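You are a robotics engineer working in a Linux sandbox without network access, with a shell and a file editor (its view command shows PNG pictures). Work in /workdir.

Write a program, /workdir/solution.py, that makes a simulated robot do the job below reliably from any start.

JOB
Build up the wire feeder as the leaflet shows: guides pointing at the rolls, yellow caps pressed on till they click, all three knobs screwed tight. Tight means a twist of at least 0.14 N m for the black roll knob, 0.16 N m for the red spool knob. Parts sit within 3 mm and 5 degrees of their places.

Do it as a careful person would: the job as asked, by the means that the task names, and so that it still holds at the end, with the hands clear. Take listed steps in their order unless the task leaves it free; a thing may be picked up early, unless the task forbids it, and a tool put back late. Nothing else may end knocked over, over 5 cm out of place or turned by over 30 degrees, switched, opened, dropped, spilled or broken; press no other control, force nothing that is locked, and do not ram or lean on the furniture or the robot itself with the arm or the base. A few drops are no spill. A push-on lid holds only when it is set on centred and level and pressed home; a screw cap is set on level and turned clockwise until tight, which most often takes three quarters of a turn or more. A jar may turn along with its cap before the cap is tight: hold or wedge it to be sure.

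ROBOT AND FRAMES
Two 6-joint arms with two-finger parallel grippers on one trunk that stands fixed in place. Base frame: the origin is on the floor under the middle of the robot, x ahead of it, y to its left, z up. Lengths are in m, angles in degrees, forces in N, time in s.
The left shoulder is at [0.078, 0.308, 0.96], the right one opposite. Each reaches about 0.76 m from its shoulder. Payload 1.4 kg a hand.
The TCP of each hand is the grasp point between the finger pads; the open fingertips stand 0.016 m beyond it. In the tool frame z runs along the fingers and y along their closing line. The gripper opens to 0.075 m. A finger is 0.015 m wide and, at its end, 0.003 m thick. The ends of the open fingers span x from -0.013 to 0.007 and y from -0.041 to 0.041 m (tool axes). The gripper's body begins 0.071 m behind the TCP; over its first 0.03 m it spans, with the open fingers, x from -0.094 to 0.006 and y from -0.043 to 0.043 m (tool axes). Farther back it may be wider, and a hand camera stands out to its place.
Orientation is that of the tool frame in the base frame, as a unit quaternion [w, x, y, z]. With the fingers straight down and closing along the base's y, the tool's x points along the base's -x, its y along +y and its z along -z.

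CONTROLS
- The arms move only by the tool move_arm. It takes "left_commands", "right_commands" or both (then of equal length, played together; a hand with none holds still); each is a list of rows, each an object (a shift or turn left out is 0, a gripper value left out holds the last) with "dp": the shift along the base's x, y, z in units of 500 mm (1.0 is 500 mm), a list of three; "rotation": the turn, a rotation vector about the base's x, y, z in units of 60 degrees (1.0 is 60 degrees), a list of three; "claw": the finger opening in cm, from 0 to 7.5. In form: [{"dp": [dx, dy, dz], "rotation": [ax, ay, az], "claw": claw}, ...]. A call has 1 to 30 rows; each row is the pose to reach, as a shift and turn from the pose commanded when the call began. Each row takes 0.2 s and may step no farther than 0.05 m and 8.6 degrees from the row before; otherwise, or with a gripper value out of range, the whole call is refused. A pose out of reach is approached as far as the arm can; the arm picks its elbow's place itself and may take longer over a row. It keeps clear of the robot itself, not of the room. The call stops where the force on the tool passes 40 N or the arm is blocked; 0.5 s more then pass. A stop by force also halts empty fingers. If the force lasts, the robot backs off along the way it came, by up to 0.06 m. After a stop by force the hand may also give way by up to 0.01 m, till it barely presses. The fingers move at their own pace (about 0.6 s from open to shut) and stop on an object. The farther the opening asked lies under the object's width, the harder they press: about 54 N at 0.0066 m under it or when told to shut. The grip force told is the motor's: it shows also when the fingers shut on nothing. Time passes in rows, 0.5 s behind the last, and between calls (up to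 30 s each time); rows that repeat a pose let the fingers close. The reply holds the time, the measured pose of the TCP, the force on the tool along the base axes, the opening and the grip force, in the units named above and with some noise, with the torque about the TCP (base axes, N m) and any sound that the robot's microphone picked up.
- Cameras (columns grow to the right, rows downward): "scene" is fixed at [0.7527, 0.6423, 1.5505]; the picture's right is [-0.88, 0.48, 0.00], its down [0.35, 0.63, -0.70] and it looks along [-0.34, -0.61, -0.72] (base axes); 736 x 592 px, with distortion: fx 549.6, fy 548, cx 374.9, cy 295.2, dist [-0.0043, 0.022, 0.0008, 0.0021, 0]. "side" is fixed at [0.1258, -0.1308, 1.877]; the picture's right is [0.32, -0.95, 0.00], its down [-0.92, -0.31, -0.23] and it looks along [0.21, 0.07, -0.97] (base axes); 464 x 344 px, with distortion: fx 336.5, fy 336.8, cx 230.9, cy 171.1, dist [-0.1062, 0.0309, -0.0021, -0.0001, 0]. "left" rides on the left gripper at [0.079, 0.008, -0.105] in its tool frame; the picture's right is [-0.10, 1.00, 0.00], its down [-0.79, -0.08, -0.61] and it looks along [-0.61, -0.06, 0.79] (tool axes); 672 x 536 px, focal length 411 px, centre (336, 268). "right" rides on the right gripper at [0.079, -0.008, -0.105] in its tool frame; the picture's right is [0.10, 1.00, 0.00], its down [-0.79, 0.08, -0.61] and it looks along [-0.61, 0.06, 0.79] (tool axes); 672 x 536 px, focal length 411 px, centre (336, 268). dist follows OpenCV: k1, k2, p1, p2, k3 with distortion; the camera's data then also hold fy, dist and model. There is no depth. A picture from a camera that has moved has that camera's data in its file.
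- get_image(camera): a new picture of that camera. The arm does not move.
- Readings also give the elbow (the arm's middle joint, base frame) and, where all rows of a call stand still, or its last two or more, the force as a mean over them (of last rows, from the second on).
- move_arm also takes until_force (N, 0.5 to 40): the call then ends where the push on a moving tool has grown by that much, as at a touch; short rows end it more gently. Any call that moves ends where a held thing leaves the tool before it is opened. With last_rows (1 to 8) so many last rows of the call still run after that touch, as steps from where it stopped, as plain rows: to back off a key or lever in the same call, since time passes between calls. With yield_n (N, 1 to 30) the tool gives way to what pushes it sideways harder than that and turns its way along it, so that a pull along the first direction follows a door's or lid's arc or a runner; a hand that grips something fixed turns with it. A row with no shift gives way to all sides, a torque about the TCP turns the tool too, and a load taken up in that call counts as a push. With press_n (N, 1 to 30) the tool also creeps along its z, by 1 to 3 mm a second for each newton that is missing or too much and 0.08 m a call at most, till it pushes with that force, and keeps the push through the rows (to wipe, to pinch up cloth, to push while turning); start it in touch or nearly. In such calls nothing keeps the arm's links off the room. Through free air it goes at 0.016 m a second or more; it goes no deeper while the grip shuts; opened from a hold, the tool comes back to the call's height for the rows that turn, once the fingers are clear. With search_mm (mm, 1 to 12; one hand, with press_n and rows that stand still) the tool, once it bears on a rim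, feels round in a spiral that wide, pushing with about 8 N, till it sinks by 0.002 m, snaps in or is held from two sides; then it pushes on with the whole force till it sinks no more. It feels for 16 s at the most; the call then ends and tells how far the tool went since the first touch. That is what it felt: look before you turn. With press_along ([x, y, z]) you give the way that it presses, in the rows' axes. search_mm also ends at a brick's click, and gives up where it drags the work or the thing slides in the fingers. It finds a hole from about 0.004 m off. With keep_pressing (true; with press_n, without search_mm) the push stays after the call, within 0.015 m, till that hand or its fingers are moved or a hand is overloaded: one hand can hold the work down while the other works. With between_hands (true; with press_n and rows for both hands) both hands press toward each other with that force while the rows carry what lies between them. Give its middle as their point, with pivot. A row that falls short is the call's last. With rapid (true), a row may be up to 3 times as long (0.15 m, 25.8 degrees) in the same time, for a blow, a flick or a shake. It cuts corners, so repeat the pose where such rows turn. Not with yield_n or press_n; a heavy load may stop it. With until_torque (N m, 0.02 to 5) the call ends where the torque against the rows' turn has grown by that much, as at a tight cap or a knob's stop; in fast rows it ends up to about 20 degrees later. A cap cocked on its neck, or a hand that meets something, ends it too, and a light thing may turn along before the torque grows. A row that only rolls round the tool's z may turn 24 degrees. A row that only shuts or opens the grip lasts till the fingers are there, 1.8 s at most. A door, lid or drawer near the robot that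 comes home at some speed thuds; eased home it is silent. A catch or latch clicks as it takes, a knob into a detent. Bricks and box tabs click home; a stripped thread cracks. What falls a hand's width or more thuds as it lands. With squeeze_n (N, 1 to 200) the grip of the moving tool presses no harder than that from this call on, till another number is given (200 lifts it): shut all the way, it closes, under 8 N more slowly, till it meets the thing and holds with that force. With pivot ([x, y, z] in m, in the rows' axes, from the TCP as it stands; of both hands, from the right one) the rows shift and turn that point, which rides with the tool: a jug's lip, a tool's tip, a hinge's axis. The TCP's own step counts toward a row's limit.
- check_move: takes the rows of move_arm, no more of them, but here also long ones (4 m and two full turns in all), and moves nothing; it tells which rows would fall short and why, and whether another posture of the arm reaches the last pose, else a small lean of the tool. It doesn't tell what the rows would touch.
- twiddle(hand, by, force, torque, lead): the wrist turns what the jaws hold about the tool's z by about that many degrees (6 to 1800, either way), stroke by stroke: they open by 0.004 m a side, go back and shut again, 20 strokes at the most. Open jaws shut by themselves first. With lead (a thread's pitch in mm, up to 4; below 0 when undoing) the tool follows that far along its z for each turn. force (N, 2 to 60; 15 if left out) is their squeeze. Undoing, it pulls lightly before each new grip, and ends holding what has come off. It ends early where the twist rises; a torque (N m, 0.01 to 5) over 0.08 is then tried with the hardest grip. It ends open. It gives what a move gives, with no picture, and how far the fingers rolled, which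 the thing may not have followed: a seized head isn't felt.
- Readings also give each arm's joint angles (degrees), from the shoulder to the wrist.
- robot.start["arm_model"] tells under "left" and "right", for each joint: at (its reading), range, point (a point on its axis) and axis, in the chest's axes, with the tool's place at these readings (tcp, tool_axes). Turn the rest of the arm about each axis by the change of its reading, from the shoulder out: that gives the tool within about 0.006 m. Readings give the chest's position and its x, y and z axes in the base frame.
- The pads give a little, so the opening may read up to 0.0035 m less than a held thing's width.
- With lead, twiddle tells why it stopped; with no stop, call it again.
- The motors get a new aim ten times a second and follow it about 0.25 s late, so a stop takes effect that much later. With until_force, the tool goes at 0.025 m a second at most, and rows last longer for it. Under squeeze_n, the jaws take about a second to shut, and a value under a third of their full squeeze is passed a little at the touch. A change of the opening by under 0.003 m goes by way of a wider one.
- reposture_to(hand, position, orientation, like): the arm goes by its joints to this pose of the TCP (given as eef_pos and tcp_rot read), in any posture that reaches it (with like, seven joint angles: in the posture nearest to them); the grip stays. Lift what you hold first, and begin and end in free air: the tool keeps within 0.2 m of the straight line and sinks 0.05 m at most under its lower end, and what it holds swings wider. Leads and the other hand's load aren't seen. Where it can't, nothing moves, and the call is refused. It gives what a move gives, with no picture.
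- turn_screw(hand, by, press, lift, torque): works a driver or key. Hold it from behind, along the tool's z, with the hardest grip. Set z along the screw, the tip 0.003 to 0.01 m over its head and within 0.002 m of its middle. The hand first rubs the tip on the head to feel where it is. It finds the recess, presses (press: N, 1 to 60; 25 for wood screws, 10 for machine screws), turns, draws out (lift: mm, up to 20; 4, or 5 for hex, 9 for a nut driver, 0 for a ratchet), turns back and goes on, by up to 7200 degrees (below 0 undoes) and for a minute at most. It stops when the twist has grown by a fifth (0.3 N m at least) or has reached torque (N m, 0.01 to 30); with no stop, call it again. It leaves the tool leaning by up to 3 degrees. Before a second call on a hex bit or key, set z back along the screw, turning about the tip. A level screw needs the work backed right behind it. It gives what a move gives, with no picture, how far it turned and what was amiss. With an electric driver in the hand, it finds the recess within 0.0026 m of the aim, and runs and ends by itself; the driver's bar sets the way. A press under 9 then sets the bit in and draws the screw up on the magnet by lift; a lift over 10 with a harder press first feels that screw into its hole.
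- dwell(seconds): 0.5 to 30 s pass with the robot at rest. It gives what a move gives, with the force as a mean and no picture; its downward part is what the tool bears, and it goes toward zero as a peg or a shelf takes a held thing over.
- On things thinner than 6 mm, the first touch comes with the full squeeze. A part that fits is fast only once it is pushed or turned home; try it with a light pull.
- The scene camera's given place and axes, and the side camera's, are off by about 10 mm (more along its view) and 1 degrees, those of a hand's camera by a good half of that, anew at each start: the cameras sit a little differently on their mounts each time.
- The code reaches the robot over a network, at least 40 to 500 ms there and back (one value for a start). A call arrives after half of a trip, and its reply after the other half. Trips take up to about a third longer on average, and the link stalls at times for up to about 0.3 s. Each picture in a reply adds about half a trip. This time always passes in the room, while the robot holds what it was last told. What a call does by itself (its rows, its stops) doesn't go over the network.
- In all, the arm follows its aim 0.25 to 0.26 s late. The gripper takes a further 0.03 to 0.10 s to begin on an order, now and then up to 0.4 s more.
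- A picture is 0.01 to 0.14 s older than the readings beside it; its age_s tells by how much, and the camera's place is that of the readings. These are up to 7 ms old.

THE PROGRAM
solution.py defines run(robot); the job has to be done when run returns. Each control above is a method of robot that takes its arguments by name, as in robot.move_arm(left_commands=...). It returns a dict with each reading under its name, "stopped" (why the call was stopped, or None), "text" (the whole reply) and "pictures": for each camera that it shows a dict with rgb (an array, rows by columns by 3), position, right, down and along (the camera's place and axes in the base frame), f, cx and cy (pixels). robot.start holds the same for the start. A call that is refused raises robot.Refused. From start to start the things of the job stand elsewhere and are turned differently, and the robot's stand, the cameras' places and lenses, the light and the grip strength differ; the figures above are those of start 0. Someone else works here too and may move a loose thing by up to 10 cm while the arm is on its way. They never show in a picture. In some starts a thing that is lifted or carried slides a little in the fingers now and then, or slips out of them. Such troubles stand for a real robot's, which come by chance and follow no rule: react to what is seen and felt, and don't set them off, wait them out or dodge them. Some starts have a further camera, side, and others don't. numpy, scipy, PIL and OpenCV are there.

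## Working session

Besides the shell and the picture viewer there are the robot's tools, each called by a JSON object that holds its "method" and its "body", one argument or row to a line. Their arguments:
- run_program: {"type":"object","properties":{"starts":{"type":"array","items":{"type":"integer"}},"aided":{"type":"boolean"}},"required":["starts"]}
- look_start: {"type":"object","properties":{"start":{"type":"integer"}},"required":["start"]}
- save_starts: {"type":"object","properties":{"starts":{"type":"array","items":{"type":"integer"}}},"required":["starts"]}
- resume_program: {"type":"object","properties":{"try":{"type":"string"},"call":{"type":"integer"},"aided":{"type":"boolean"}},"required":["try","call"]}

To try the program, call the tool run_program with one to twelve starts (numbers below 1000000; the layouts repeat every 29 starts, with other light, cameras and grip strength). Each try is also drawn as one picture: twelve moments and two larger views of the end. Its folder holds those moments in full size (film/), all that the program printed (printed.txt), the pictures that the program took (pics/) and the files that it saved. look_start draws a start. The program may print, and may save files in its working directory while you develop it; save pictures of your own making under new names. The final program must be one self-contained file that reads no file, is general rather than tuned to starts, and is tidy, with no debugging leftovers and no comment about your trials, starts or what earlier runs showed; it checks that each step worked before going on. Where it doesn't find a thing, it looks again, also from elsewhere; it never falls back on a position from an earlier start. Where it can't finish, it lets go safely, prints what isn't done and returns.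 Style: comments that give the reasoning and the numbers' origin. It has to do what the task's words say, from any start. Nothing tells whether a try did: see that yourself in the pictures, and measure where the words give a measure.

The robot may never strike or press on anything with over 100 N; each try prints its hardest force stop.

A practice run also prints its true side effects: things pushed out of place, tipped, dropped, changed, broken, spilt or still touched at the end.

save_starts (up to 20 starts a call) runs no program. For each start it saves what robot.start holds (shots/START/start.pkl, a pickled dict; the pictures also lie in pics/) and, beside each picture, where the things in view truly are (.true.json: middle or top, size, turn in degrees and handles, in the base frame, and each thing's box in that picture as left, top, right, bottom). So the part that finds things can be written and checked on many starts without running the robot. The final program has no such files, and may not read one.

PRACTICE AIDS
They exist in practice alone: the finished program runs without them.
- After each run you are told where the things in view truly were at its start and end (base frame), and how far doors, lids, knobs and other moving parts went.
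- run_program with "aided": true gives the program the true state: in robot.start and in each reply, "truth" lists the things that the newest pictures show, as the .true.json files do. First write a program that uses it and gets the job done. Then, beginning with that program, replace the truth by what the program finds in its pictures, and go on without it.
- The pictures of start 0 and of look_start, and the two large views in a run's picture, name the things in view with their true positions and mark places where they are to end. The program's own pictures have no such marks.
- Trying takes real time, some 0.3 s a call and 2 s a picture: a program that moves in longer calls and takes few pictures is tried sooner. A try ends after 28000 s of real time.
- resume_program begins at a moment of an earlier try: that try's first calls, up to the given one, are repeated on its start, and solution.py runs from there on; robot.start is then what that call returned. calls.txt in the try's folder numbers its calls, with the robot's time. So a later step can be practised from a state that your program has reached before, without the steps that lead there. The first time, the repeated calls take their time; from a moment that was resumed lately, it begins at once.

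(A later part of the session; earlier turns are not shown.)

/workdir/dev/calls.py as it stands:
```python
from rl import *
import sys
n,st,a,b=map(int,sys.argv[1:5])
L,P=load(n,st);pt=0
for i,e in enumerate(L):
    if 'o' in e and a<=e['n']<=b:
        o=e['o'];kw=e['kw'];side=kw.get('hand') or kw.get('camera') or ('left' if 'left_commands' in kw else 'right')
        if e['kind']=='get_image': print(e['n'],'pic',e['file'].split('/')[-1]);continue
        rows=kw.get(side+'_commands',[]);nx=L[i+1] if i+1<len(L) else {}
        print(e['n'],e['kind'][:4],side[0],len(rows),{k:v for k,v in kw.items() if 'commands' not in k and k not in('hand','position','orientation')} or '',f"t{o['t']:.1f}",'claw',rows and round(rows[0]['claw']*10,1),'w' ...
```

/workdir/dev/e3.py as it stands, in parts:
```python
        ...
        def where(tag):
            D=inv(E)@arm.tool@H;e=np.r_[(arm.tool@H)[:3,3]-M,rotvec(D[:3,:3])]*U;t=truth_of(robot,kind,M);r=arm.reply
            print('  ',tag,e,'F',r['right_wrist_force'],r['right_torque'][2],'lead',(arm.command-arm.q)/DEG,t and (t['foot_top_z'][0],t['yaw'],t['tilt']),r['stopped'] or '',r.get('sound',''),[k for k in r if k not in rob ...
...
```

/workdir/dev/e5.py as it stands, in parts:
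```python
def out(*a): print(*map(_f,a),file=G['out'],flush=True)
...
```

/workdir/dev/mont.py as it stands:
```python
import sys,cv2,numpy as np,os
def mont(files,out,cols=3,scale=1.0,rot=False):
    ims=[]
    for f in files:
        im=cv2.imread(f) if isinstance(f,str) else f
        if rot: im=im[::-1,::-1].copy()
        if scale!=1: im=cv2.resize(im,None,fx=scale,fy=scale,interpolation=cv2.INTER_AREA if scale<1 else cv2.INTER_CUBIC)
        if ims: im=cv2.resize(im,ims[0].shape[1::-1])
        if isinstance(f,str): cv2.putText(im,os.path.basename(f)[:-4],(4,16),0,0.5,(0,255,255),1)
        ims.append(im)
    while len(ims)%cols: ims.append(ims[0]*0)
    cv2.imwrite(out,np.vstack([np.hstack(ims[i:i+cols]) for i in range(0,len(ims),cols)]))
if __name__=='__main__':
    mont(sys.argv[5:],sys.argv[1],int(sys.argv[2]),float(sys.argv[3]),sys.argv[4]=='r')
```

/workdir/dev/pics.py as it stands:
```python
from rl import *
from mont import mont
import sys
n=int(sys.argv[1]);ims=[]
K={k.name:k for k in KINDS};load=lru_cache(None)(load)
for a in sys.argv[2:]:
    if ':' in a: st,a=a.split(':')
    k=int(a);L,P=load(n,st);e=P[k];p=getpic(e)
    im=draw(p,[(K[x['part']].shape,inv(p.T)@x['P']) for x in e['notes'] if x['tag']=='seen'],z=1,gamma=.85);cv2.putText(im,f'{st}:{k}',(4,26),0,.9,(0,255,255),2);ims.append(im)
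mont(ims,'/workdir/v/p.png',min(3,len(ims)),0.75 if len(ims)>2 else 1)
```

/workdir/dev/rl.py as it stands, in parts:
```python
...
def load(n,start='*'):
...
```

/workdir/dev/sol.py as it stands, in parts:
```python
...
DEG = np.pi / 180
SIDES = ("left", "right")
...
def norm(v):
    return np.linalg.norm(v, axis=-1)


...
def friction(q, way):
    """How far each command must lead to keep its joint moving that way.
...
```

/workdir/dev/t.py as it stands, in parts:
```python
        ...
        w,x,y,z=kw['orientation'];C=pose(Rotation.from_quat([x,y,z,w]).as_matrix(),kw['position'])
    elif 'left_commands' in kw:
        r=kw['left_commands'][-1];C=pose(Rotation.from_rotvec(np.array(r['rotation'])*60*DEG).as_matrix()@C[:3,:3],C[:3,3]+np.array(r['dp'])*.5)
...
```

```bash
cd /workdir/dev; grep -E " c1(7[5-9]|8[0-9]) " ../runs/017_start20/out.txt | cut -c1-200; python calls.py 17 20 178 190 q; python calls.py 17 11 230 240 q;  grep -E " c2(2[5-9]|3[0-9]) " ../runs/017_start11/out.txt | cut -c1-200; python pics.py 17 20:52 53 54 11:63 64 65
```

```text
403s c175 p51 held 0.85 [0.6 -0.1 -0.2 -0.3 -0.3 -0.1]
403s c175 p51 align 0.87 580 [-0.6 0.2 -1.2]
403s c175 p51 over [-0.7 1.8 -2.1 -0.0 0.2 0.0] F [-0.1 0.3 2.4] tz 0.02 lead [0.2 1.4 0.9 -1.0 -0.9 -0.8] true z39 y151 t1
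408s c177 p51 peck [-0.4 0.4 -6.9 0.6 0.6 -0.2] F [-1.2 -0.3 1.0] tz 0.03 lead [-0.1 1.7 -0.1 0.4 0.1 0.0] true z13 y152 t1 [0.0 0.0]
412s c178 p51 slide [-0.3 0.3 0.0 0.2 0.2 0.4] F [6.7 4.8 -0.1] tz -0.02 lead [-0.4 -2.3 1.4 -1.5 0.8 0.0] true z8 y152 t1
416s c182 p52 align 0.84 575 [-0.3 -0.9 0.5]
416s c182 p52 on seat 0.86 142 [-0.2 -0.3 -0.2 0.6 0.0 -0.8]
416s c182 p52 done steel feed roll ([0.522, -0.019, 0.796], 152.0, 0)
416s c182 p52 move steel feed roll left 3.62 H 35 30.00 [521.4 294.7 743.6] [524.7 -90.9 788.1]
430s c185 p53 close 0.65 [0.4 -1.0 2.2 -0.2 -0.5 0.4]
430s c185 p53 settle [0.4 -0.6 -0.3 0.9 0.8 0.3]
433s c186 p53 settle [0.7 1.1 -0.1 -0.0 0.2 -0.3]
434s c187 p53 shut 28.80 30.00 [0.9 1.9 0.2 -0.1 0.2 -0.3]
178 move r 7 {'until_force': 14} t411.6 claw 0.0 w 27.9 g 51.2 F [6.7, 4.8, -0.1] tz -0.02 tool [519.1 -20.1 807.4] lead [-0.4 -2.3  1.4 -1.5  0.8  0. ] q [ 31.  58. -32. -47.  -6. -14.] 
179 move r 1  t412.5 claw 0.0 w 27.9 g 50.6 F [2.6, 1.6, 1.1] tz 0.02 tool [519.7 -20.6 807.5] lead [ 0.   0.1 -0.3  0.3  0.1 -0. ] q [ 32.  58. -32. -47.  -6. -14.] 
180 move r 1  t413.8 claw 40.9 w 41.1 g 0.1 F [1.6, 1.8, 0.4] tz -0.01 tool [519.3 -20.1 807.2] lead [-0.  -0.1  0.1 -0.1 -0.1  0. ] q [ 31.  58. -32. -47.  -6. -14.] 
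181 move r 9  t416.2 claw 40.9 w 41.1 g 0.1 F [-0.6, 0.5, -3.3] tz 0.01 tool [518.1 -19.7 823.1] lead [-0.1 -2.3 -1.2  0.7 -0.1  0. ] q [ 32.  57. -34. -44.  -6. -14.] 
182 pic 216_right.png
183 move r 28  t424.5 claw 75.0 w 75.0 g 0.1 F [2.3, -2.0, 2.2] tz -0.06 tool [ 163.9 -465.3 1054.7] lead [-0.3 -0.6  0.6  0.9  0.7  0.4] q [-55. -16.  10.  -5.   0.   1.] 
184 move l 22  t429.6 claw 46.0 w 45.9 g 0.0 F [1.4, 0.5, 1.4] tz -0.06 tool [516.1 292.9 778.1] lead [-0.4  1.2  1.  -1.2  0.3  0.7] q [ -1.  35.  22. -93.  -0.   3.] 
185 pic 220_left.png
186 move l 8  t432.9 claw 46.0 w 45.9 g 0.2 F [0.6, 1.0, 2.4] tz -0.07 tool [515.9 294.7 759. ] lead [-0.4  1.2  0.8 -1.   0.7  0.7] q [ -1.  38.  24. -97.   1.   3.] 
187 move l 1 {'squeeze_n': 200} t434.2 claw 0.0 w 28.8 g 51.4 F [-1.4, 0.5, 0.0] tz -0.01 tool [515.9 295.5 758.7] lead [-0.1 -0.  -0.   0.1 -0.   0. ] q [ -1.  38.  24. -97.   0.   3.] 
188 move l 7  t436.2 claw 0.0 w 28.8 g 51.4 F [-0.1, -0.3, -3.0] tz -0.01 tool [516.4 294.8 772.7] lead [ 0.  -2.  -0.8  0.6 -0.1  0. ] q [ -1.  36.  23. -94.   0.   3.] 
189 move l 17  t440.6 claw 0.0 w 28.8 g 51.3 F [-4.9, 3.8, -2.0] tz -0.07 
190 move l 17  t444.6 claw 0.0 w 28.8 g 51.3 F [7.8, -6.7, 0.7] tz -0.07 tool [516.7 -92.2 839. ] lead [-0.1 -2.8  1.6 -1.4  0.9  0.6] q [-43.  63. -47. -48.  14.  25.] 
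230 move r 9  t595.0 claw 0.0 w 28.8 g 53.3 F [-0.4, 1.0, 2.0] tz -0.03 tool [426.1 -42.6 815.7] lead [-0.   2.1 -0.5  0.6  0.2 -0.7] q [ 32.  54. -27. -28.  -0. -25.] 
231 move r 8 {'until_force': 14} t597.4 claw 0.0 w 28.8 g 53.0 F [0.0, -0.5, 6.2] tz -0.07 tool [426.4 -42.1 809.5] lead [ 0.4  1.7  0.9 -1.2  0.6 -0.9] q [ 32.  54. -26. -29.  -0. -25.] 
232 move r 1  t598.3 claw 0.0 w 28.8 g 53.2 F [-0.2, 1.5, 1.2] tz -0.04 tool [427.  -42.1 808.4] lead [ 0.  -0.1  0.   0.1  0.  -0.2] q [ 32.  54. -26. -29.  -0. -25.] 
233 move r 1  t599.8 claw 39.8 w 39.8 g 0.0 F [0.8, 1.0, -0.6] tz -0.05 tool [426.8 -42.7 808.6] lead [ 0.   0.  -0.  -0.  -0.  -0.5] q [ 32.  54. -26. -29.  -0. -24.] 
234 move r 9  t602.4 claw 39.8 w 39.8 g 0.0 F [-0.3, 0.1, -2.1] tz -0.04 tool [428.4 -42.4 825.7] lead [ 0.  -1.7 -1.7  1.6 -0.  -0.5] q [ 32.  53. -28. -27.  -0. -24.] 
235 pic 272_right.png
236 move r 24  t612.8 claw 75.0 w 74.8 g 0.0 F [3.2, -1.2, 3.3] tz -0.05 tool [ 167.5 -473.7 1055.8] lead [-1.  -1.3  1.1  1.7  0.9  0.2] q [-54. -15.  10.  -6.  -0.   1.] 
237 move l 17  t617.0 claw 42.0 w 42.0 g 0.0 F [0.7, 1.0, 2.4] tz 0.01 tool [357.  420.1 791.2] lead [-0.7  1.2  0.7 -0.9 -0.4  0.5] q [ 23.  29.  24. -58.  -2.   1.] 
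238 pic 276_left.png
239 move l 9  t620.8 claw 42.0 w 42.0 g 0.1 F [-0.3, 2.3, 1.6] tz -0.02 tool [355.  419.5 766.1] lead [-0.5  1.2  0.5 -0.7  0.7  0.5] q [ 23.  32.  25. -63.  -1.   1.] 
240 move l 1 {'squeeze_n': 200} t621.8 claw 0.0 w 24.6 g 53.1 F [0.2, 0.1, 0.1] tz 0.0 tool [355.4 419.4 765.5] lead [ 0.  -0.1 -0.   0.1 -0.  -0. ] q [ 23.  32.  25. -63.  -1.   1.] 
587s c226 p61 held 0.80 [-0.2 -0.0 0.2 -0.3 0.1 -0.1]
587s c226 p61 align 0.90 408 [-0.4 0.0 0.4]
587s c226 p61 over [-1.1 -4.3 -0.5 0.3 1.1 0.3] F [7.4 4.0 -0.6] tz 0.00 lead [0.5 -2.0 0.5 -0.1 1.3 -1.5] true z40 y61 t1
589s c228 p62 held 0.77 [0.1 -0.1 -0.2 -0.2 -0.1 -0.0]
589s c228 p62 align 0.92 407 [-0.0 0.7 0.1]
589s c228 p62 over [-0.7 -2.8 -1.5 0.0 0.8 0.3] F [3.8 2.0 -1.1] tz -0.01 lead [0.4 -2.0 0.3 -0.4 1.1 -1.2] true z39 y62 t0
595s c230 p62 peck [-0.9 -1.5 -4.2 0.2 0.1 0.9] F [-0.4 1.0 2.0] tz -0.03 lead [-0.0 2.1 -0.5 0.6 0.2 -0.7] true z15 y62 t1 [0.0 0.0]
597s c231 p62 slide [-0.3 -1.2 1.1 -0.0 0.0 1.2] F [0.0 -0.5 6.2] tz -0.07 lead [0.4 1.7 0.9 -1.2 0.6 -0.9] true z8 y62 t1
602s c235 p63 align 0.90 465 [-1.4 0.6 0.6]
602s c235 p63 on seat 0.77 184 [0.5 0.2 0.4 0.1 -0.1 0.6]
602s c235 p63 done steel feed roll ([0.423, -0.041, 0.796], 63.0, 0)
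602s c235 p63 move black roll knob left 0.30 H 5 26.00 [359.7 419.5 751.5] [425.1 31.2 800.9]
617s c238 p64 close 0.75 [-2.0 -0.3 1.7 0.2 0.3 0.3]
617s c238 p64 settle [-0.3 0.9 0.0 0.5 0.1 -0.4]
621s c239 p64 settle [1.8 1.1 0.1 0.0 0.2 -0.2]
```

View /workdir/v/p.png

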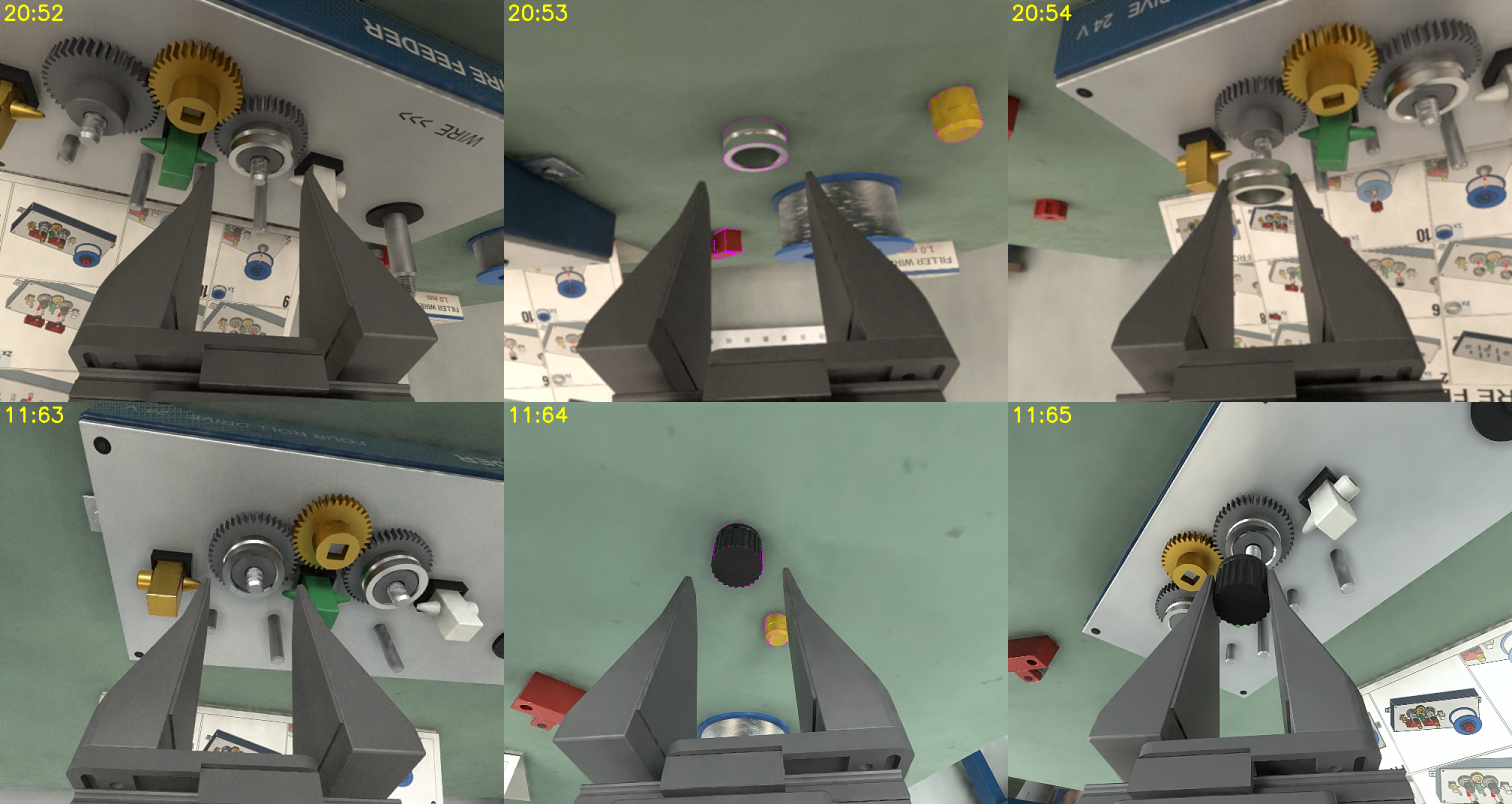

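```bash
cd /workdir/dev; grep -l refused ../runs/017_*/out.txt; python calls.py 17 10 106 116 q | cut -c1-260; python - <<'E'
from rl import *
L,P=load(17,10)
for e in L:
    if e.get('n') in(111,) and 'o' in e: print(e['o']['text'][:600])
import collections
for st in (9,):
    L,P=load(18,st);pt=0
    for e in L:
        if 'o' in e:
            if e['kind']=='reposture_to': print(round(e['o']['t']-pt,2),end=' ')
            pt=e['o'].get('t',pt)
E
cat ../runs/017_*/out.txt | grep '!!' | sed -E 's/^[0-9]+s c[0-9]+ p[-0-9]+ //' | sed -E 's/[0-9.]+/N/g' | sort | uniq -c | sort -rn | head -20
```

```text
../runs/017_start10/out.txt
106 pic 133_left.png
107 move l 14  t290.2 claw 30.0 w 30.4 g 0.1 F [2.4, -1.4, -0.3] tz -0.05 tool [216.4 324.9 798.5] lead [ 0.4 -0.9  0.7 -0.8 -0.6  0.8] q [  8.  -0.  60. -62.  -0.  -5.] 
108 pic 135_left.png
109 move l 1  t291.9 claw 30.0 w 30.4 g 0.1 F [-0.1, 0.7, 0.5] tz -0.01 tool [214.8 326.2 798.6] lead [-0.2  0.1 -0.1  0.1 -0.  -0. ] q [  8.  -0.  60. -61.  -0.  -5.] 
110 move l 1  t293.4 claw 47.4 w 47.3 g 0.0 F [0.2, 0.6, -0.2] tz 0.04 tool [214.8 325.6 798.6] lead [ 0.1 -0.   0.  -0.   0.   0. ] q [  8.  -0.  60. -61.  -0.  -5.] 
111 move l 11  t294.7 claw 47.4 w 47.3 g 0.1 F [-1.7, -0.2, -2.5] tz 0.01 
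113 move l 10  t297.8 claw 75.0 w 75.1 g 0.1 F [-3.6, -1.9, -0.1] tz -0.03 tool [365.6 351.4 876.7] lead [ 0.6  0.9 -0.1  0.4  0.5  0.5] q [  9.  11.  26. -49.   0.  -1.] 
114 pic 141_left.png
115 move l 20  t304.2 claw 75.0 w 75.1 g 0.1 F [-5.1, -3.0, -0.1] tz -0.04 tool [407.5 380.1 885.2] lead [ 0.8  0.9  1.1 -0.5 -1.6  0.4] q [ 27.  42. -13. -11. -20.  49.] 
116 pic 144_left.png
t: 294.7
left_eef_pos: [0.2193, 0.3249, 0.8074]
left_tcp_rot: [0.023, -0.029, 0.999, -0.001]
left_wrist_force: [-1.7, -0.2, -2.5]
left_torque: [0.0, -0.08, 0.01]
left_gripper_width: 0.0473
left_gripper_force: 0.1
left_joint angles: [-8.0, -1.8, 0.0, 149.2, 30.0, 89.6, -4.8]
left_elbow: [0.0719, 0.3017, 1.224]
left hand out of reach, approached as far as the arm can: row 3 (row 3: the arm would meet the robot's body; short by 0.005 m and 0.0 degrees)
right_eef_pos: [0.1659, -0.453, 1.0509]
right_tcp_rot: [0.075, 0.465, 0.881, -0.039]
right_wrist_force: [1.7, -1.9, 1.6]
right_torque: [-0.02, -0.
0.8 0.8 0.7 0.8 0.8 0.8 0.8 0.8 0.8 0.7      20 !! move_arm stopped in row N (right hand): the held thing left the tool; the commanded pose is now the measured one None 
     13 !! move_arm stopped in row N (right hand): the torque grew by the amount asked; the commanded pose is now the measured one None 
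      8 !! move_arm  None OOR
      7 !! move_arm stopped in row N (left hand): the torque grew by the amount asked; the commanded pose is now the measured one None 
      6 !! move_arm stopped in row N (left hand): the held thing left the tool; the commanded pose is now the measured one None 
      6 !! move_arm  snap 
      3 !! move_arm stopped in row N (right hand): the torque grew by the amount asked; the commanded pose is now the measured on None 
      2 !! reposture_to stopped (right hand): the held thing left the tool; the commanded pose is now the measured one None 
      2 !! move_arm stopped in row N (right hand): the arm was blocked; the commanded pose is now the measured one None 
      1 !! refused reposture_to it found no way there; nothing moved
      1 !! move_arm  thud 
```

```bash
cd /workdir/dev; python - <<'E'
import glob,re,numpy as np
np.set_printoptions(precision=1,suppress=True,linewidth=200)
seqs=[]
for f in sorted(glob.glob('/workdir/runs/017_*/out.txt')):
    cur=[]
    for l in open(f):
        m=re.match(r'\d+s c(\d+) p\d+ settle \[(.*)\]',l)
        if m:
            v=np.array(m[2].split(),float);cur.append((int(m[1]),v))
            if np.linalg.norm(v[:3])<2.5 and np.linalg.norm(v[3:])<3 or len(cur)==3: seqs.append((f[-16:-8],cur));cur=[]
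        elif cur: seqs.append((f[-16:-8],cur));cur=[]
import collections
print(collections.Counter(len(c) for _,c in seqs))
for f,c in seqs:
    if len(c)==3 and np.linalg.norm(c[-1][1][:3])>2.5: print(f,*[f'c{n} {v}' for n,v in c])
E
```

```text
Counter({1: 417, 2: 212, 3: 127})
_start10 c118 [-11.3   0.1   1.1   0.2   0.6   0.5] c119 [-1.1 -5.1 -5.1  0.1 -0.5 -0.3] c120 [-0.4 -4.7 -4.4  0.1 -0.3 -0.3]
_start10 c122 [ 1.3 -4.  -3.8 -0.4 -0.1  0.1] c123 [ 0.1 -1.3 -3.2 -2.1 -1.   0.4] c124 [ 0.3 -2.  -3.1 -2.7 -1.3  0.7]
_start10 c147 [-1.1  7.6  0.1 -0.7 -0.5 -0.9] c148 [ 1.2  3.8 -3.1 -0.2  0.1 -0.6] c149 [ 1.1  0.1 -3.1  1.7 -0.  -0.6]
_start10 c172 [-4.8  1.5 -2.5 -0.1 -0.1 -0. ] c173 [-2.2  1.1 -0.5  0.4  0.5 -0.1] c174 [-3.2 -0.7 -1.6  0.9  0.7 -0.1]
_start10 c217 [-1.6 -2.6 -4.9 -0.3 -0.1  0. ] c218 [ 0.9  0.1 -2.9 -1.5  0.6  0.2] c219 [ 1.  -0.9 -2.8 -1.5  0.6  0.5]
_start10 c263 [-1.8 -2.2 -5.3 -0.  -0.3 -0.2] c264 [-1.4  0.5 -4.4 -1.1 -0.3 -0.1] c265 [-1.3  0.  -4.5 -1.  -0.2 -0.1]
_start10 c309 [ 3.6 -5.2 -4.2  0.9  0.2  1. ] c310 [ 4.1 -1.7 -2.7  0.4  0.8  0.4] c311 [ 2.6  0.5 -2.6 -0.4 -0.2  0.2]
_start10 c313 [ 0.4 -1.8 -5.6  0.5  0.7  0.2] c314 [-5.4 -1.1 -5.1 -0.  -1.  -0.1] c315 [-1.7 -2.1 -4.9  0.5  0.2  0.1]
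_start10 c345 [ 3.6  2.1 -0.3  0.2  0.5  0.2] c346 [ 2.8  1.2 -0.2  0.4  0.2  0.1] c347 [ 2.9  1.3 -0.3  0.3  0.2  0.2]
_start10 c349 [ 2.   0.8 -4.4 -0.   0.4  0.1] c350 [ 0.4 -0.8 -4.4  0.5  0.   0.1] c351 [ 0.2 -0.5 -4.2  0.4  0.   0. ]
_start10 c422 [ 1.6  2.8 -2.   0.3  0.7  0.4] c423 [ 2.4 -1.6 -2.2  1.5  0.8  0.4] c424 [ 1.8 -0.5 -1.7  0.7  0.5 -0.6]
_start10 c425 [-4.8  1.1 -4.8  0.3  0.2 -0.1] c426 [-4.5 -0.9 -5.3  1.   0.2 -0.1] c427 [-5.3  0.8 -4.6  0.2 -0.  -0.1]
_start11 c134 [ 1.5 -5.7  1.2  0.6  0.1 -1. ] c135 [-5.2  0.3 -2.4 -1.4 -0.9 -1.3] c136 [-2.4  0.9 -0.8 -1.3 -0.4 -0.6]
_start11 c176 [-1.3 -5.7 -1.   0.1 -0.7 -0.9] c178 [-3.6 -6.  -2.3  0.2 -1.2 -1. ] c179 [-2.5 -5.9 -1.   0.1 -1.  -1. ]
_start14 c318 [ 3.5  6.   3.4 -1.4  0.6  0.4] c319 [-0.8 -5.9  1.5  1.1 -0.3 -0.3] c320 [ 2.1 -0.1  5.4 -0.4  0.2  0.2]
_start14 c322 [ -6.1   8.9 -20.8  -0.7  -0.    0.3] c323 [ -6.    6.8 -21.7  -0.6   0.    0.4] c324 [ -6.1   6.7 -21.4  -0.6   0.    0.4]
_start14 c336 [ -9.   -0.2 -30.2   1.7  -0.5  -0.7] c337 [-5.2 -7.9 -7.6  1.7 -0.5 -0.8] c338 [-4.2 -6.4 -6.5  1.7 -0.5 -0.8]
_start14 c347 [-3.1 -1.5  1.3 -0.1 -0.4 -0. ] c348 [ 3.7 -1.   3.  -0.5  1.1  0.1] c349 [-1.  -2.8 -2.7 -0.2 -0.1  0.1]
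_start14 c391 [-4.8 -2.4 -3.7  0.6 -0.4 -0.3] c392 [-1.  -3.5 -4.4  0.6  0.5 -0.4] c393 [-2.2 -2.  -3.7  0.2  0.2 -0.2]
_start14 c450 [ 7.   8.9 12.4 -2.9  0.8  1.3] c451 [-4.6 -4.8 -9.   1.4 -0.2 -1. ] c452 [ 4.5  2.4  6.9 -0.8  0.3  0.3]
_start14 c454 [ -5.4  22.3 -18.3  -3.4   0.4   2.6] c455 [ -6.6  16.1 -17.9  -2.4   0.3   2.1] c456 [ -5.8  18.5 -17.1  -2.6   0.4   2.2]
_start14 c467 [-0.4 -1.2  2.3  0.2  0.2 -0.1] c468 [ -8.    1.5 -21.9   1.4  -0.3  -0.7] c469 [-2.  -0.6 -4.3  0.5 -0.1 -0.3]
_start14 c503 [-2.2 -2.6  2.2  0.4 -0.3  0. ] c504 [ 3.9  3.4  5.  -0.9  1.1  0.2] c505 [ 3.5  4.3  5.5 -0.9  0.6  0.2]
_start14 c518 [-2.4 -0.3 -0.8  0.5 -0.3  0.9] c519 [-2.8  0.5 -0.5  0.5 -0.3  0.1] c520 [-2.3 -1.2 -0.6  1.2 -0.1  0.3]
_start14 c638 [ 1.4 -1.1 -1.2 -4.5  0.1 -5.2] c639 [ 2.4 -0.3  2.7  0.1  0.2  0.9] c640 [ 2.2 -0.3  2.4  0.1  0.2  0.9]
_start14 c690 [-25.1  -0.9 -13.3   0.3  -3.   -0. ] c691 [-26.8  -1.  -12.    0.3  -3.6  -0.1] c692 [-27.   -1.1 -12.1   0.3  -3.7  -0.1]
_start14 c728 [ 1.5  9.8 -5.   0.3 -0.2 -0.1] c729 [ 0.3 -8.2  0.   1.2 -0.  -0.4] c730 [-0.3 -4.5  1.1  0.5 -0.  -0.2]
_start14 c788 [ 3.6  0.1  7.4 -0.3  0.4  0.9] c789 [-5.2 -2.1 -6.1  1.2 -0.3 -0. ] c790 [-2.5 -2.8 -0.4  1.  -0.2  0.1]
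_start15 c347 [ 1.5  0.7 -3.5 -0.1  0.1 -0.1] c348 [ 0.2  2.4  5.1 -1.  -0.8  0.1] c349 [ 0.4 -0.1 -2.5  0.  -0.4 -0. ]
_start15 c358 [ 1.6  0.2 -3.6 -0.3 -0.  -0.2] c359 [ 0.7 -0.6  3.  -0.7 -0.7 -0.1] c360 [ 0.2  1.6  2.6 -1.2 -0.8  0. ]
_start15 c422 [ 2.4 -3.4 -2.8  0.4  0.2 -0. ] c423 [ 0.3  3.7  2.3 -1.4 -1.   0.3] c424 [-0.4  2.7  1.4 -1.2 -1.1  0.3]
_start15 c463 [ 2.  -4.8 -2.2  0.7  0.3  0.1] c464 [-0.   2.4 -3.9 -0.9 -0.5  0.3] c465 [ 0.3  2.2  1.2 -1.1 -0.8  0.4]
_start15 c480 [ 1.5 -2.5 -2.2  0.2  0.1 -0. ] c481 [ 0.8  2.7  3.6 -1.2 -0.8  0.3] c482 [-0.1  2.2  2.8 -1.1 -0.9  0.3]
_start17 c143 [-3.8 -1.8 -9.2 -0.4  0.  -0.4] c144 [-1.6 -2.5 -1.1 -0.  -0.  -0.1] c145 [ 0.8 -2.5 -2.1  0.1  0.4  0. ]
7_start2 c237 [10.9  4.  28.2 -2.1  0.7  0.3] c238 [-4.9 -5.7 -6.2  1.6 -0.7 -0.7] c239 [ 4.4  4.5  8.6 -1.4  0.5  0.4]
7_start2 c241 [ 7.2  7.1 14.1 -2.   0.7  0.6] c242 [-3.3 -0.4 -6.4  0.3 -0.  -0.3] c243 [ 2.2  1.9  3.1 -0.5  0.3  0.2]
7_start2 c274 [-2.8 -2.3 -2.4  0.5 -0.2  0. ] c275 [ 6.1  6.2  7.3 -1.7  1.1  0.6] c276 [ 0.3  3.   2.1 -0.4  0.2 -0. ]
7_start2 c382 [-3.  -1.9 -3.2  0.3  0.2 -0.6] c383 [ 2.3  1.8  3.6 -1.   0.9  0.1] c384 [ 0.8  0.5 -2.9 -0.1  0.6 -0.1]
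7_start2 c394 [ 4.4  0.9 -4.3 -0.3  0.4  0.7] c395 [ 4.8  3.1  8.7 -1.4 -1.   1. ] c396 [ 3.6 -1.6  0.3  0.1 -0.1  0.1]
7_start2 c441 [-1.4  1.5 -1.5 -0.   0.2 -0.5] c442 [ 3.6  1.8  6.3 -0.6  0.2  0.3] c443 [-4.2 -2.7 -6.6  0.4  0.  -0.3]
7_start2 c462 [ 2.6 -1.3 -3.9 -0.1  0.3  0.2] c463 [-0.1 -1.4  2.7 -0.8 -1.1  0.2] c464 [-4.  -0.3 -8.7 -0.5 -1.   0.1]
7_start2 c478 [-2.   0.4 -4.6 -0.2  0.4 -0.2] c479 [ 2.1  3.   3.5 -1.1  0.5  0.3] c480 [-2.   0.7 -3.6 -0.1  0.4 -0.3]
7_start2 c492 [ 0.7 -2.7 -5.   0.   0.3  0.3] c493 [ 2.5  2.7  1.8 -1.8  0.   0.9] c494 [-1.8  1.8 -3.1 -0.9 -0.5  0.4]
_start20 c356 [ 8.8  4.8 -7.4 -0.4 -0.4  1. ] c357 [ 8.6  4.5 -4.1 -0.3 -0.3  1.1] c358 [ 8.8  4.5 -2.9 -0.3 -0.3  1.1]
_start20 c360 [ 6.  -4.6 -4.6  1.4 -0.7  0.6] c361 [ 6.4 -3.6 -4.2  1.3 -0.7  0.7] c362 [ 8.  -0.4 -0.5  0.5 -0.5  0.9]
_start20 c397 [-4.4 -5.5 -5.9  1.5 -0.  -0.4] c398 [-2.8 -2.5 -2.8  0.9 -0.1 -0.6] c399 [ 0.3 -2.1 -1.9  0.3  0.7 -0.4]
_start20 c446 [-5.6 -5.6 -5.5  1.3 -0.5 -0.5] c447 [-4.2 -3.1 -5.2  1.1 -0.4 -0.8] c448 [-2.4 -1.9 -0.9  0.2 -0.1 -0. ]
_start20 c469 [-0.  -1.  -7.9  1.  -0.1 -0.1] c470 [ 1.6 -0.5 -2.1  0.2 -0.   0.4] c471 [ 2.7 -3.6  4.8  0.3 -0.  -0.2]
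_start20 c489 [-4.1 -4.4 -5.7  1.4 -0.1 -0.6] c490 [ 1.9  4.6  7.8 -1.3  0.5 -0.1] c491 [-5.  -4.1 -9.6  1.1 -0.3 -0.3]
_start20 c505 [ 1.8 -1.1 -2.1  0.5  0.6 -0.5] c506 [ 2.2 -1.3 -1.9  0.6  0.6 -0.5] c507 [ 1.7 -0.5 -1.8  0.6  0.6 -0.6]
_start20 c561 [12.8 16.2 -0.1  0.9 -0.1  1. ] c562 [ 7.6  2.5  2.4  1.  -0.3  1.1] c563 [ 6.9 -0.3  2.3  1.5 -0.4  0.9]
_start22 c109 [-0.8 -2.3 -3.4  0.5 -0.2 -0.5] c110 [-0.1 -3.  -3.4  0.5 -0.2 -0.7] c111 [-0.3 -2.8 -3.4  0.5 -0.2 -0.7]
_start22 c165 [ 0.4  4.5 -0.1 -0.5 -0.1  0.2] c166 [ 2.7  3.   2.1  0.6 -0.2  0. ] c167 [-2.9  3.4 -2.2  1.4 -1.8 -0.4]
_start22 c169 [-2.   4.8 -0.2 -0.5 -1.3 -0.5] c170 [-0.   2.8 -0.   0.6 -1.  -0.7] c171 [ 1.4  2.7  0.9  0.7 -1.  -0.8]
_start22 c189 [ 0.5  3.3 -0.2 -1.4 -0.   0.2] c190 [-2.   2.7  0.6 -0.7 -0.6  0. ] c191 [-1.9  3.8  0.8 -0.3 -0.4 -0.7]
_start22 c193 [ 0.6  5.4  1.1 -0.8 -0.1 -0.6] c194 [-2.8  2.7 -0.7  0.8 -0.7 -0.6] c195 [-1.1  2.4  0.8  1.2 -0.3 -0.7]
_start22 c219 [-2.6  5.4  0.7 -0.8 -0.8 -0.7] c220 [-2.   1.3  1.   0.9 -0.7 -0.3] c221 [-2.   1.2  1.1  0.8 -0.7 -0.3]
_start22 c223 [-0.8  3.6  1.8 -0.3 -0.3 -0.5] c224 [-1.7  3.6  1.2  0.3 -0.5 -0.8] c225 [-1.3  1.9  1.4  1.  -0.5 -0.8]
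_start22 c271 [-4.7  3.3 -0.4 -0.2 -0.8 -0.6] c272 [-3.6  2.4 -0.3  0.4 -0.5 -0.7] c273 [-3.6  1.9 -0.6  0.8 -0.4 -0.8]
_start22 c293 [-6.3 -1.2 -5.3 -0.4 -0.2 -0.7] c294 [-3.5  1.   0.4 -0.7 -0.4 -0.1] c295 [-3.9 -1.9 -3.8 -0.   0.3 -0.3]
_start22 c297 [-4.1  1.  -0.2 -0.8 -0.5 -0.4] c298 [-4.6 -0.3 -4.1 -0.7  0.4 -0.8] c299 [-0.4  3.   3.7 -1.8  1.1  0.9]
_start22 c330 [ -4.6  -5.  -18.4   1.6  -0.4  -0.5] c331 [-4.  -0.1 -1.2 -0.2 -0.6 -0. ] c332 [-0.9  1.2  2.2 -0.9 -0.1  0.4]
_start22 c337 [ -6.   -4.  -19.8   1.4  -0.3  -0.1] c338 [-3.5 -0.  -2.  -0.3 -0.4 -0.2] c339 [-1.6  3.1  3.3 -1.4 -0.1 -0.2]
_start22 c547 [ 1.6 -1.5 -4.2 -0.2  0.1  0.3] c548 [ 0.1  1.2  3.4 -1.6 -0.8  0.4] c549 [ 1.2  1.3  3.  -1.5 -0.5  0.5]
_start22 c581 [-6.9  1.4  2.6 -0.2  0.2 -0.3] c582 [-5.4  1.5  2.3 -0.6 -0.6 -0.4] c583 [ 0.8  3.5  1.6 -0.5  1.2 -0.3]
_start22 c585 [-8.9 -4.8 -2.7  0.7 -1.1 -0.5] c586 [-9.7 -5.1 -1.9  0.8 -1.6 -0.2] c587 [-8.8 -4.9 -1.7  0.8 -1.5 -0.3]
_start22 c642 [ 2.3  5.6 -1.3 -0.2 -0.7 -0.7] c643 [ 5.7 -1.3  5.2  2.2 -1.6 -0.8] c644 [-0.6  5.6 -0.9 -0.2 -1.1  0.1]
_start22 c646 [-10.2   5.4  -8.6  -0.3  -2.1  -0.2] c647 [-10.5   5.5  -8.6  -0.3  -2.2  -0.2] c648 [-10.6   5.5  -8.6  -0.3  -2.2   0. ]
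_start22 c666 [-0.9  4.3 -1.3 -0.1 -1.   0.1] c667 [-1.5  2.7 -1.1  1.1 -1.7  0.1] c668 [-1.8  1.7 -1.1  1.6 -2.  -0.1]
_start22 c743 [ -6.1 -10.5  -3.6  -0.5  -1.1  -0.2] c744 [-5.5 -0.2  2.2 -1.  -1.  -0.2] c745 [ -3.4 -10.3  -2.2  -1.3   0.2  -1.6]
_start22 c770 [-3.8  4.4  4.7 -0.9 -0.6 -0.4] c771 [-3.4  1.5  3.7 -0.5 -0.7 -0.2] c772 [-2.4  2.5  1.1  0.1  0.4  0. ]
_start22 c774 [-38.8  -2.7  -7.7  -0.2  -5.4  -1.3] c775 [-38.6  -3.2  -7.7  -0.1  -5.4  -1.3] c776 [-38.6  -3.1  -7.4  -0.2  -5.5  -1.3]
_start22 c805 [-32.8   4.   -4.4  -0.   -4.8   0.7] c806 [-32.3   3.8  -4.   -0.   -4.7   0.7] c807 [-32.1   3.4  -3.8  -0.2  -4.8  -0.1]
_start22 c840 [-2.7  0.5  3.2  0.7 -0.2  0.7] c841 [ 2.1  1.   1.9  0.3  1.  -1. ] c842 [ 1.8  0.9  1.8  0.4  1.  -0.9]
_start22 c860 [-3.1  0.7  2.6  0.5 -0.2  0.9] c861 [-4.5  0.7  0.1  0.3  0.1 -0.9] c862 [-3.6 -0.1 -0.6  0.5  0.4 -0.8]
_start22 c864 [-4.   2.   0.9 -0.3 -0.6  0.3] c865 [-4.7  1.9  0.3  0.4 -0.4  0.3] c866 [-3.9  0.1  0.2  0.9 -0.2  0.2]
_start22 c881 [-2.9  1.2  4.1 -0.1 -0.3  0.2] c882 [6.3 1.4 1.7 0.2 1.9 0.9] c883 [2.3 0.  2.3 0.5 1.1 0.6]
_start22 c885 [-3.6  0.2  2.4 -0.1 -0.4 -0.2] c886 [ 2.6  3.   1.6 -0.2  1.  -0. ] c887 [ 2.2  1.6  1.3  0.4  1.1 -0. ]
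_start27 c237 [ 3.6 -1.2 -3.2 -0.1  0.3 -0.1] c238 [ 0.3  0.6  5.2 -1.  -1.2 -0. ] c239 [ 1.   1.3  2.2 -0.9 -0.9  0.1]
_start27 c331 [-0.  -0.8 -3.5 -0.3  0.3 -0.2] c332 [ 1.5  0.7  2.7 -1.1  0.2 -0.1] c333 [-0.9 -1.3 -3.2 -0.1 -0.  -0.3]
_start27 c394 [-0.4 -1.9 -3.5  0.1  0.   0.1] c395 [-0.4  0.5  2.5 -0.8 -0.   0.1] c396 [ 0.2 -1.8 -3.   0.5  0.1 -0. ]
7_start4 c228 [ 2.5 -5.  -5.3  0.9  0.3 -0.1] c229 [ 8.4  3.   3.2 -1.1  0.8  0.9] c230 [ 2.3 -2.4 -1.1  0.6  0.2 -0.1]
7_start4 c326 [ 8.5  1.7  2.2 -0.6  0.8  0.7] c327 [ -5.5  -7.6 -10.6   2.1  -0.1  -0.8] c328 [ 8.3  5.9  7.1 -1.5  1.   1. ]
7_start4 c358 [-3.  -1.8 -2.7 -0.2 -0.1  0.3] c359 [-2.3  0.7 -2.1 -0.8 -0.   0.3] c360 [-2.  -0.1 -2.1 -0.6  0.   0.3]
7_start4 c486 [ 1.8  2.3 -4.9 -0.3  0.1  0.1] c487 [ 0.7  2.4 -5.7 -0.3  0.2  0.6] c488 [ 4.1  2.9 -4.7 -0.4  1.   0.3]
7_start9 c637 [-0.2 -3.  -6.   0.7 -0.1  0.7] c638 [-1.7  0.6  4.6 -1.  -0.8  0.6] c639 [ 0.6  0.9  5.1 -1.1 -0.   0.6]
7_start9 c651 [ 0.3 -3.4 -6.7  0.9 -0.2  0.5] c652 [ 0.3 -2.3 -4.9  0.8 -0.3  0.3] c653 [-0.8 -1.1  2.3 -0.1 -1.   0.4]
7_start9 c658 [-0.  -4.4 -6.2  1.2 -0.2  0.8] c659 [ 0.1 -1.2 -3.4  0.6 -0.3  0.5] c660 [-2.3 -1.1  0.9  0.2 -0.9  0.5]
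```

```bash
cd /workdir/dev; cat > fr2.py <<'E'
from rl import *
import sys
n=int(sys.argv[1])
for d in sorted(glob.glob(f'/workdir/runs/{n:03d}_start*')):
    st=d.split('start')[-1];L,P=load(n,st);D={s:[] for s in SIDES};prev={}
    for i,e in enumerate(L):
        if e.get('tag')=='sent':
            c=L[i-1];s=e['side'];p=prev.get(s);prev[s]=e
            if p is None or c['kind']!='move_arm' or len(c['kw'])>1: continue
            rows=c['kw'][s+'_commands']
            if len(rows)<7 or rows[-1]!=rows[-2] or rows[0]==rows[1]: continue
            way=e['q']-p['q'];lead=e['cmd']-e['q'];m=friction(e['q'],way)
            ok=(np.abs(way)>1*DEG)&(lead*way>0)
            D[s].append(np.where(ok,(lead-m)*np.sign(way)/DEG,np.nan).tolist()+[np.sign(way[1]),len(rows),e['q'][2]/DEG])
    for s in SIDES:
        a=np.array(D[s])
        if len(a)>10: print(st,s[0],len(a),'med',np.nanmedian(a[:,:6],0),'iqr',np.subtract(*np.nanpercentile(a[:,:6],[75,25],axis=0)),'sh up/down',np.array([np.nanmedian(a[(a[:,6]==k)&(a[:,7]<14),1]) for k in(-1,1)]))
E
python fr2.py 17 2>/dev/null; grep -B1 -h "held thing left" ../runs/017_start{9,14,2}/out.txt | cut -c1-110 | head -40
```

```text
10 l 194 med [ 0.   -0.29 -0.03  0.47  0.08 -0.02] iqr [0.29 0.84 0.95 1.21 0.53 0.32] sh up/down [-0.45  0.11]
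10 r 66 med [ 0.06 -0.28 -0.11  0.02  0.05 -0.47] iqr [0.32 0.26 0.25 0.24 0.3  0.35] sh up/down [-0.12 -0.31]
11 l 111 med [-0.01 -0.09 -0.17  0.   -0.07 -0.16] iqr [0.08 0.24 0.34 0.29 0.4  0.21] sh up/down [-0.06 -0.05]
11 r 42 med [ 0.17 -0.   -0.12  0.08  0.05 -0.13] iqr [0.2  0.44 0.66 0.72 0.37 0.78] sh up/down [-0.28  0.03]
14 l 176 med [ 0.01 -0.13 -0.14 -0.03  0.17 -0.03] iqr [0.18 0.5  0.46 0.41 0.27 0.84] sh up/down [ 0.09 -0.31]
14 r 156 med [-0.02 -0.15 -0.11 -0.03 -0.1  -0.03] iqr [0.12 0.45 0.55 0.53 0.31 0.33] sh up/down [ 0.06 -0.08]
15 l 44 med [ 0.04 -0.18 -0.12  0.02  0.05 -0.1 ] iqr [0.12 0.28 0.4  0.34 0.36 0.04] sh up/down [-0.07 -0.17]
15 r 121 med [ 0.04 -0.21 -0.02  0.01  0.08 -0.25] iqr [0.15 0.53 0.64 0.55 0.2  0.23] sh up/down [-0.04 -0.2 ]
17 l 13 med [-0.   -0.18  0.08 -0.2   0.15 -0.03] iqr [0.3  0.4  0.45 0.37 0.23 0.28] sh up/down [-0.22 -0.26]
17 r 80 med [-0.01 -0.09 -0.15  0.04  0.03 -0.3 ] iqr [0.21 0.34 0.5  0.4  0.26 0.23] sh up/down [-0.11 -0.02]
2 l 79 med [ 0.   -0.17 -0.14  0.03 -0.08 -0.01] iqr [0.17 0.58 0.67 0.43 0.23 0.23] sh up/down [-0.13 -0.08]
2 r 101 med [ 0.06 -0.19 -0.18 -0.06 -0.   -0.1 ] iqr [0.18 0.48 0.73 0.41 0.24 0.25] sh up/down [-0.1  -0.18]
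20 l 111 med [ 0.03 -0.18 -0.16 -0.08  0.29 -0.  ] iqr [0.14 0.41 0.41 0.43 0.32 0.22] sh up/down [-0.04 -0.21]
20 r 131 med [ 0.06 -0.21 -0.05 -0.05 -0.01 -0.14] iqr [0.16 0.35 0.45 0.38 0.24 0.24] sh up/down [-0.06 -0.07]
22 l 242 med [ 0.12 -0.28  0.11  0.11  0.06 -0.25] iqr [0.3  0.88 1.31 1.08 0.75 0.41] sh up/down [-0.18 -0.38]
22 r 111 med [ 0.05 -0.07 -0.05  0.01 -0.05 -0.11] iqr [0.12 0.22 0.31 0.31 0.34 0.19] sh up/down [-0.07 -0.05]
27 l 20 med [-0.05 -0.13 -0.31  0.08  0.14 -0.06] iqr [0.13 0.34 0.59 0.31 0.2  0.24] sh up/down [-0.03 -0.16]
27 r 114 med [-0.07 -0.11 -0.01 -0.11  0.18 -0.23] iqr [0.2  0.23 0.57 0.32 0.29 0.19] sh up/down [-0.14 -0.04]
4 l 76 med [ 0.12 -0.02  0.09  0.46  0.14 -0.11] iqr [0.58 0.41 0.6  1.27 0.64 1.19] sh up/down [ 0.02 -0.17]
4 r 155 med [-0.   -0.18 -0.1   0.    0.18 -0.01] iqr [0.19 0.42 0.62 0.5  0.24 0.27] sh up/down [-0.12 -0.17]
6 l 97 med [ 0.04 -0.04 -0.01 -0.09  0.11 -0.1 ] iqr [0.13 0.24 0.36 0.35 0.29 0.27] sh up/down [ 0.05 -0.05]
6 r 37 med [ 0.07 -0.1  -0.02 -0.07 -0.14 -0.11] iqr [0.11 0.28 0.2  0.25 0.27 0.14] sh up/down [ 0.05 -0.22]
9 l 100 med [ 0.1  -0.21 -0.1   0.03  0.03  0.04] iqr [0.17 0.38 0.62 0.31 0.28 0.3 ] sh up/down [-0.16 -0.18]
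9 r 143 med [ 0.07 -0.11 -0.08 -0.09  0.01 -0.2 ] iqr [0.14 0.22 0.3  0.31 0.18 0.2 ] sh up/down [ 0.02 -0.14]
797s c310 p65 settle [1.7 0.8 0.7 -0.2 0.2 0.0]
806s c312 p65 !! move_arm stopped in row 27 (right hand): the held thing left the tool; the commanded pose is 
--
865s c338 p69 settle [1.6 1.9 0.9 -0.2 0.2 0.4]
874s c340 p69 !! move_arm stopped in row 29 (right hand): the held thing left the tool; the commanded pose is 
--
896s c351 p71 settle [1.9 0.0 -1.1 0.3 -0.2 0.5]
904s c353 p71 !! move_arm stopped in row 20 (right hand): the held thing left the tool; the commanded pose is 
--
1276s c495 p84 settle [1.4 1.6 0.4 -0.1 0.1 -0.0]
1284s c497 p84 !! move_arm stopped in row 23 (right hand): the held thing left the tool; the commanded pose is
--
black roll knob: the fingers did not close on the part
1192s c455 p81 !! move_arm stopped in row 1 (right hand): the held thing left the tool; the commanded pose is 
```

```bash
cd /workdir/dev; cat > fr3.py <<'E'
from rl import *
import sys
n=int(sys.argv[1]);D=[]
for d in sorted(glob.glob(f'/workdir/runs/{n:03d}_start*')):
    st=d.split('start')[-1];L,P=load(n,st);prev={}
    for i,e in enumerate(L):
        if e.get('tag')=='sent':
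            c=L[i-1];s=e['side'];p=prev.get(s);prev[s]=e
            if p is None or c['kind']!='move_arm' or len(c['kw'])>1 or (n,st,s) in[(17,x,'left') for x in('10','22','4')]: continue
            rows=c['kw'][s+'_commands']
            if len(rows)==5 and rows[2]==rows[4]:
                lead=e['cmd']-p['q'];way=e['q']-p['q']
                D.append(np.r_[lead[1],friction(p['q'],lead)[1],way[1],way[2],(e['tool']-p['tool'])[2,3]*1e3*DEG,lead[3:],way[3:]]/DEG)
D=np.array(D);print(len(D));M=D[np.abs(D[:,0])>1];st=M[:,0]-M[:,1]
for lo,hi in[(-2,-.7),(-.7,-.45),(-.45,-.3),(-.3,0),(0,.3),(.3,.45),(.45,.7),(.7,2)]:
    m=(st>lo)&(st<=hi)
    if m.any(): print(lo,hi,m.sum(),st[m].mean().round(2),'moved',np.percentile(M[m,2],[10,50,90]),'elbow',np.percentile(M[m,3],[10,50,90]))
for j in range(3):
  for lo,hi in[(.1,.3),(.3,.6),(.6,1),(1,4)]:
    m=(np.abs(D[:,5+j])>lo)&(np.abs(D[:,5+j])<=hi)
    if m.any(): print('w',j,lo,hi,m.sum(),np.percentile(D[m,8+j]/D[m,5+j],[10,50,90]))
E
python fr3.py 17
```

```text
316
-2 -0.7 7 -0.76 moved [-0.97 -0.86 -0.56] elbow [-1.2   0.12  0.36]
-0.7 -0.45 24 -0.55 moved [-1.56 -0.67 -0.19] elbow [-1.11 -0.01  1.26]
-0.45 -0.3 18 -0.38 moved [-1.04 -0.29 -0.12] elbow [-1.74 -0.09  0.71]
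-0.3 0 13 -0.2 moved [-0.69 -0.29 -0.04] elbow [-0.07  0.02  0.57]
0 0.3 41 0.19 moved [0.02 0.36 0.93] elbow [-0.9  -0.01  0.12]
0.3 0.45 41 0.38 moved [0.06 0.48 1.06] elbow [-0.59  0.    0.72]
0.45 0.7 48 0.54 moved [0.01 0.63 1.21] elbow [-0.49 -0.    0.87]
0.7 2 4 0.97 moved [0.02 0.1  1.16] elbow [-0.29 -0.02 -0.  ]
w 0 0.1 0.3 81 [-0.84  0.57  3.91]
w 0 0.3 0.6 98 [0.03 1.08 2.2 ]
w 0 0.6 1 62 [0.45 1.03 1.76]
w 0 1 4 17 [0.39 1.14 1.54]
w 1 0.1 0.3 49 [0.09 1.07 2.08]
w 1 0.3 0.6 69 [0.28 1.04 1.33]
w 1 0.6 1 101 [0.9  1.09 1.26]
w 1 1 4 63 [0.75 1.11 1.21]
w 2 0.1 0.3 113 [-0.96  0.08  0.99]
w 2 0.3 0.6 1 [1.39 1.39 1.39]
w 2 0.6 1 4 [0.31 1.08 1.27]
w 2 1 4 16 [0.53 1.1  1.27]
```

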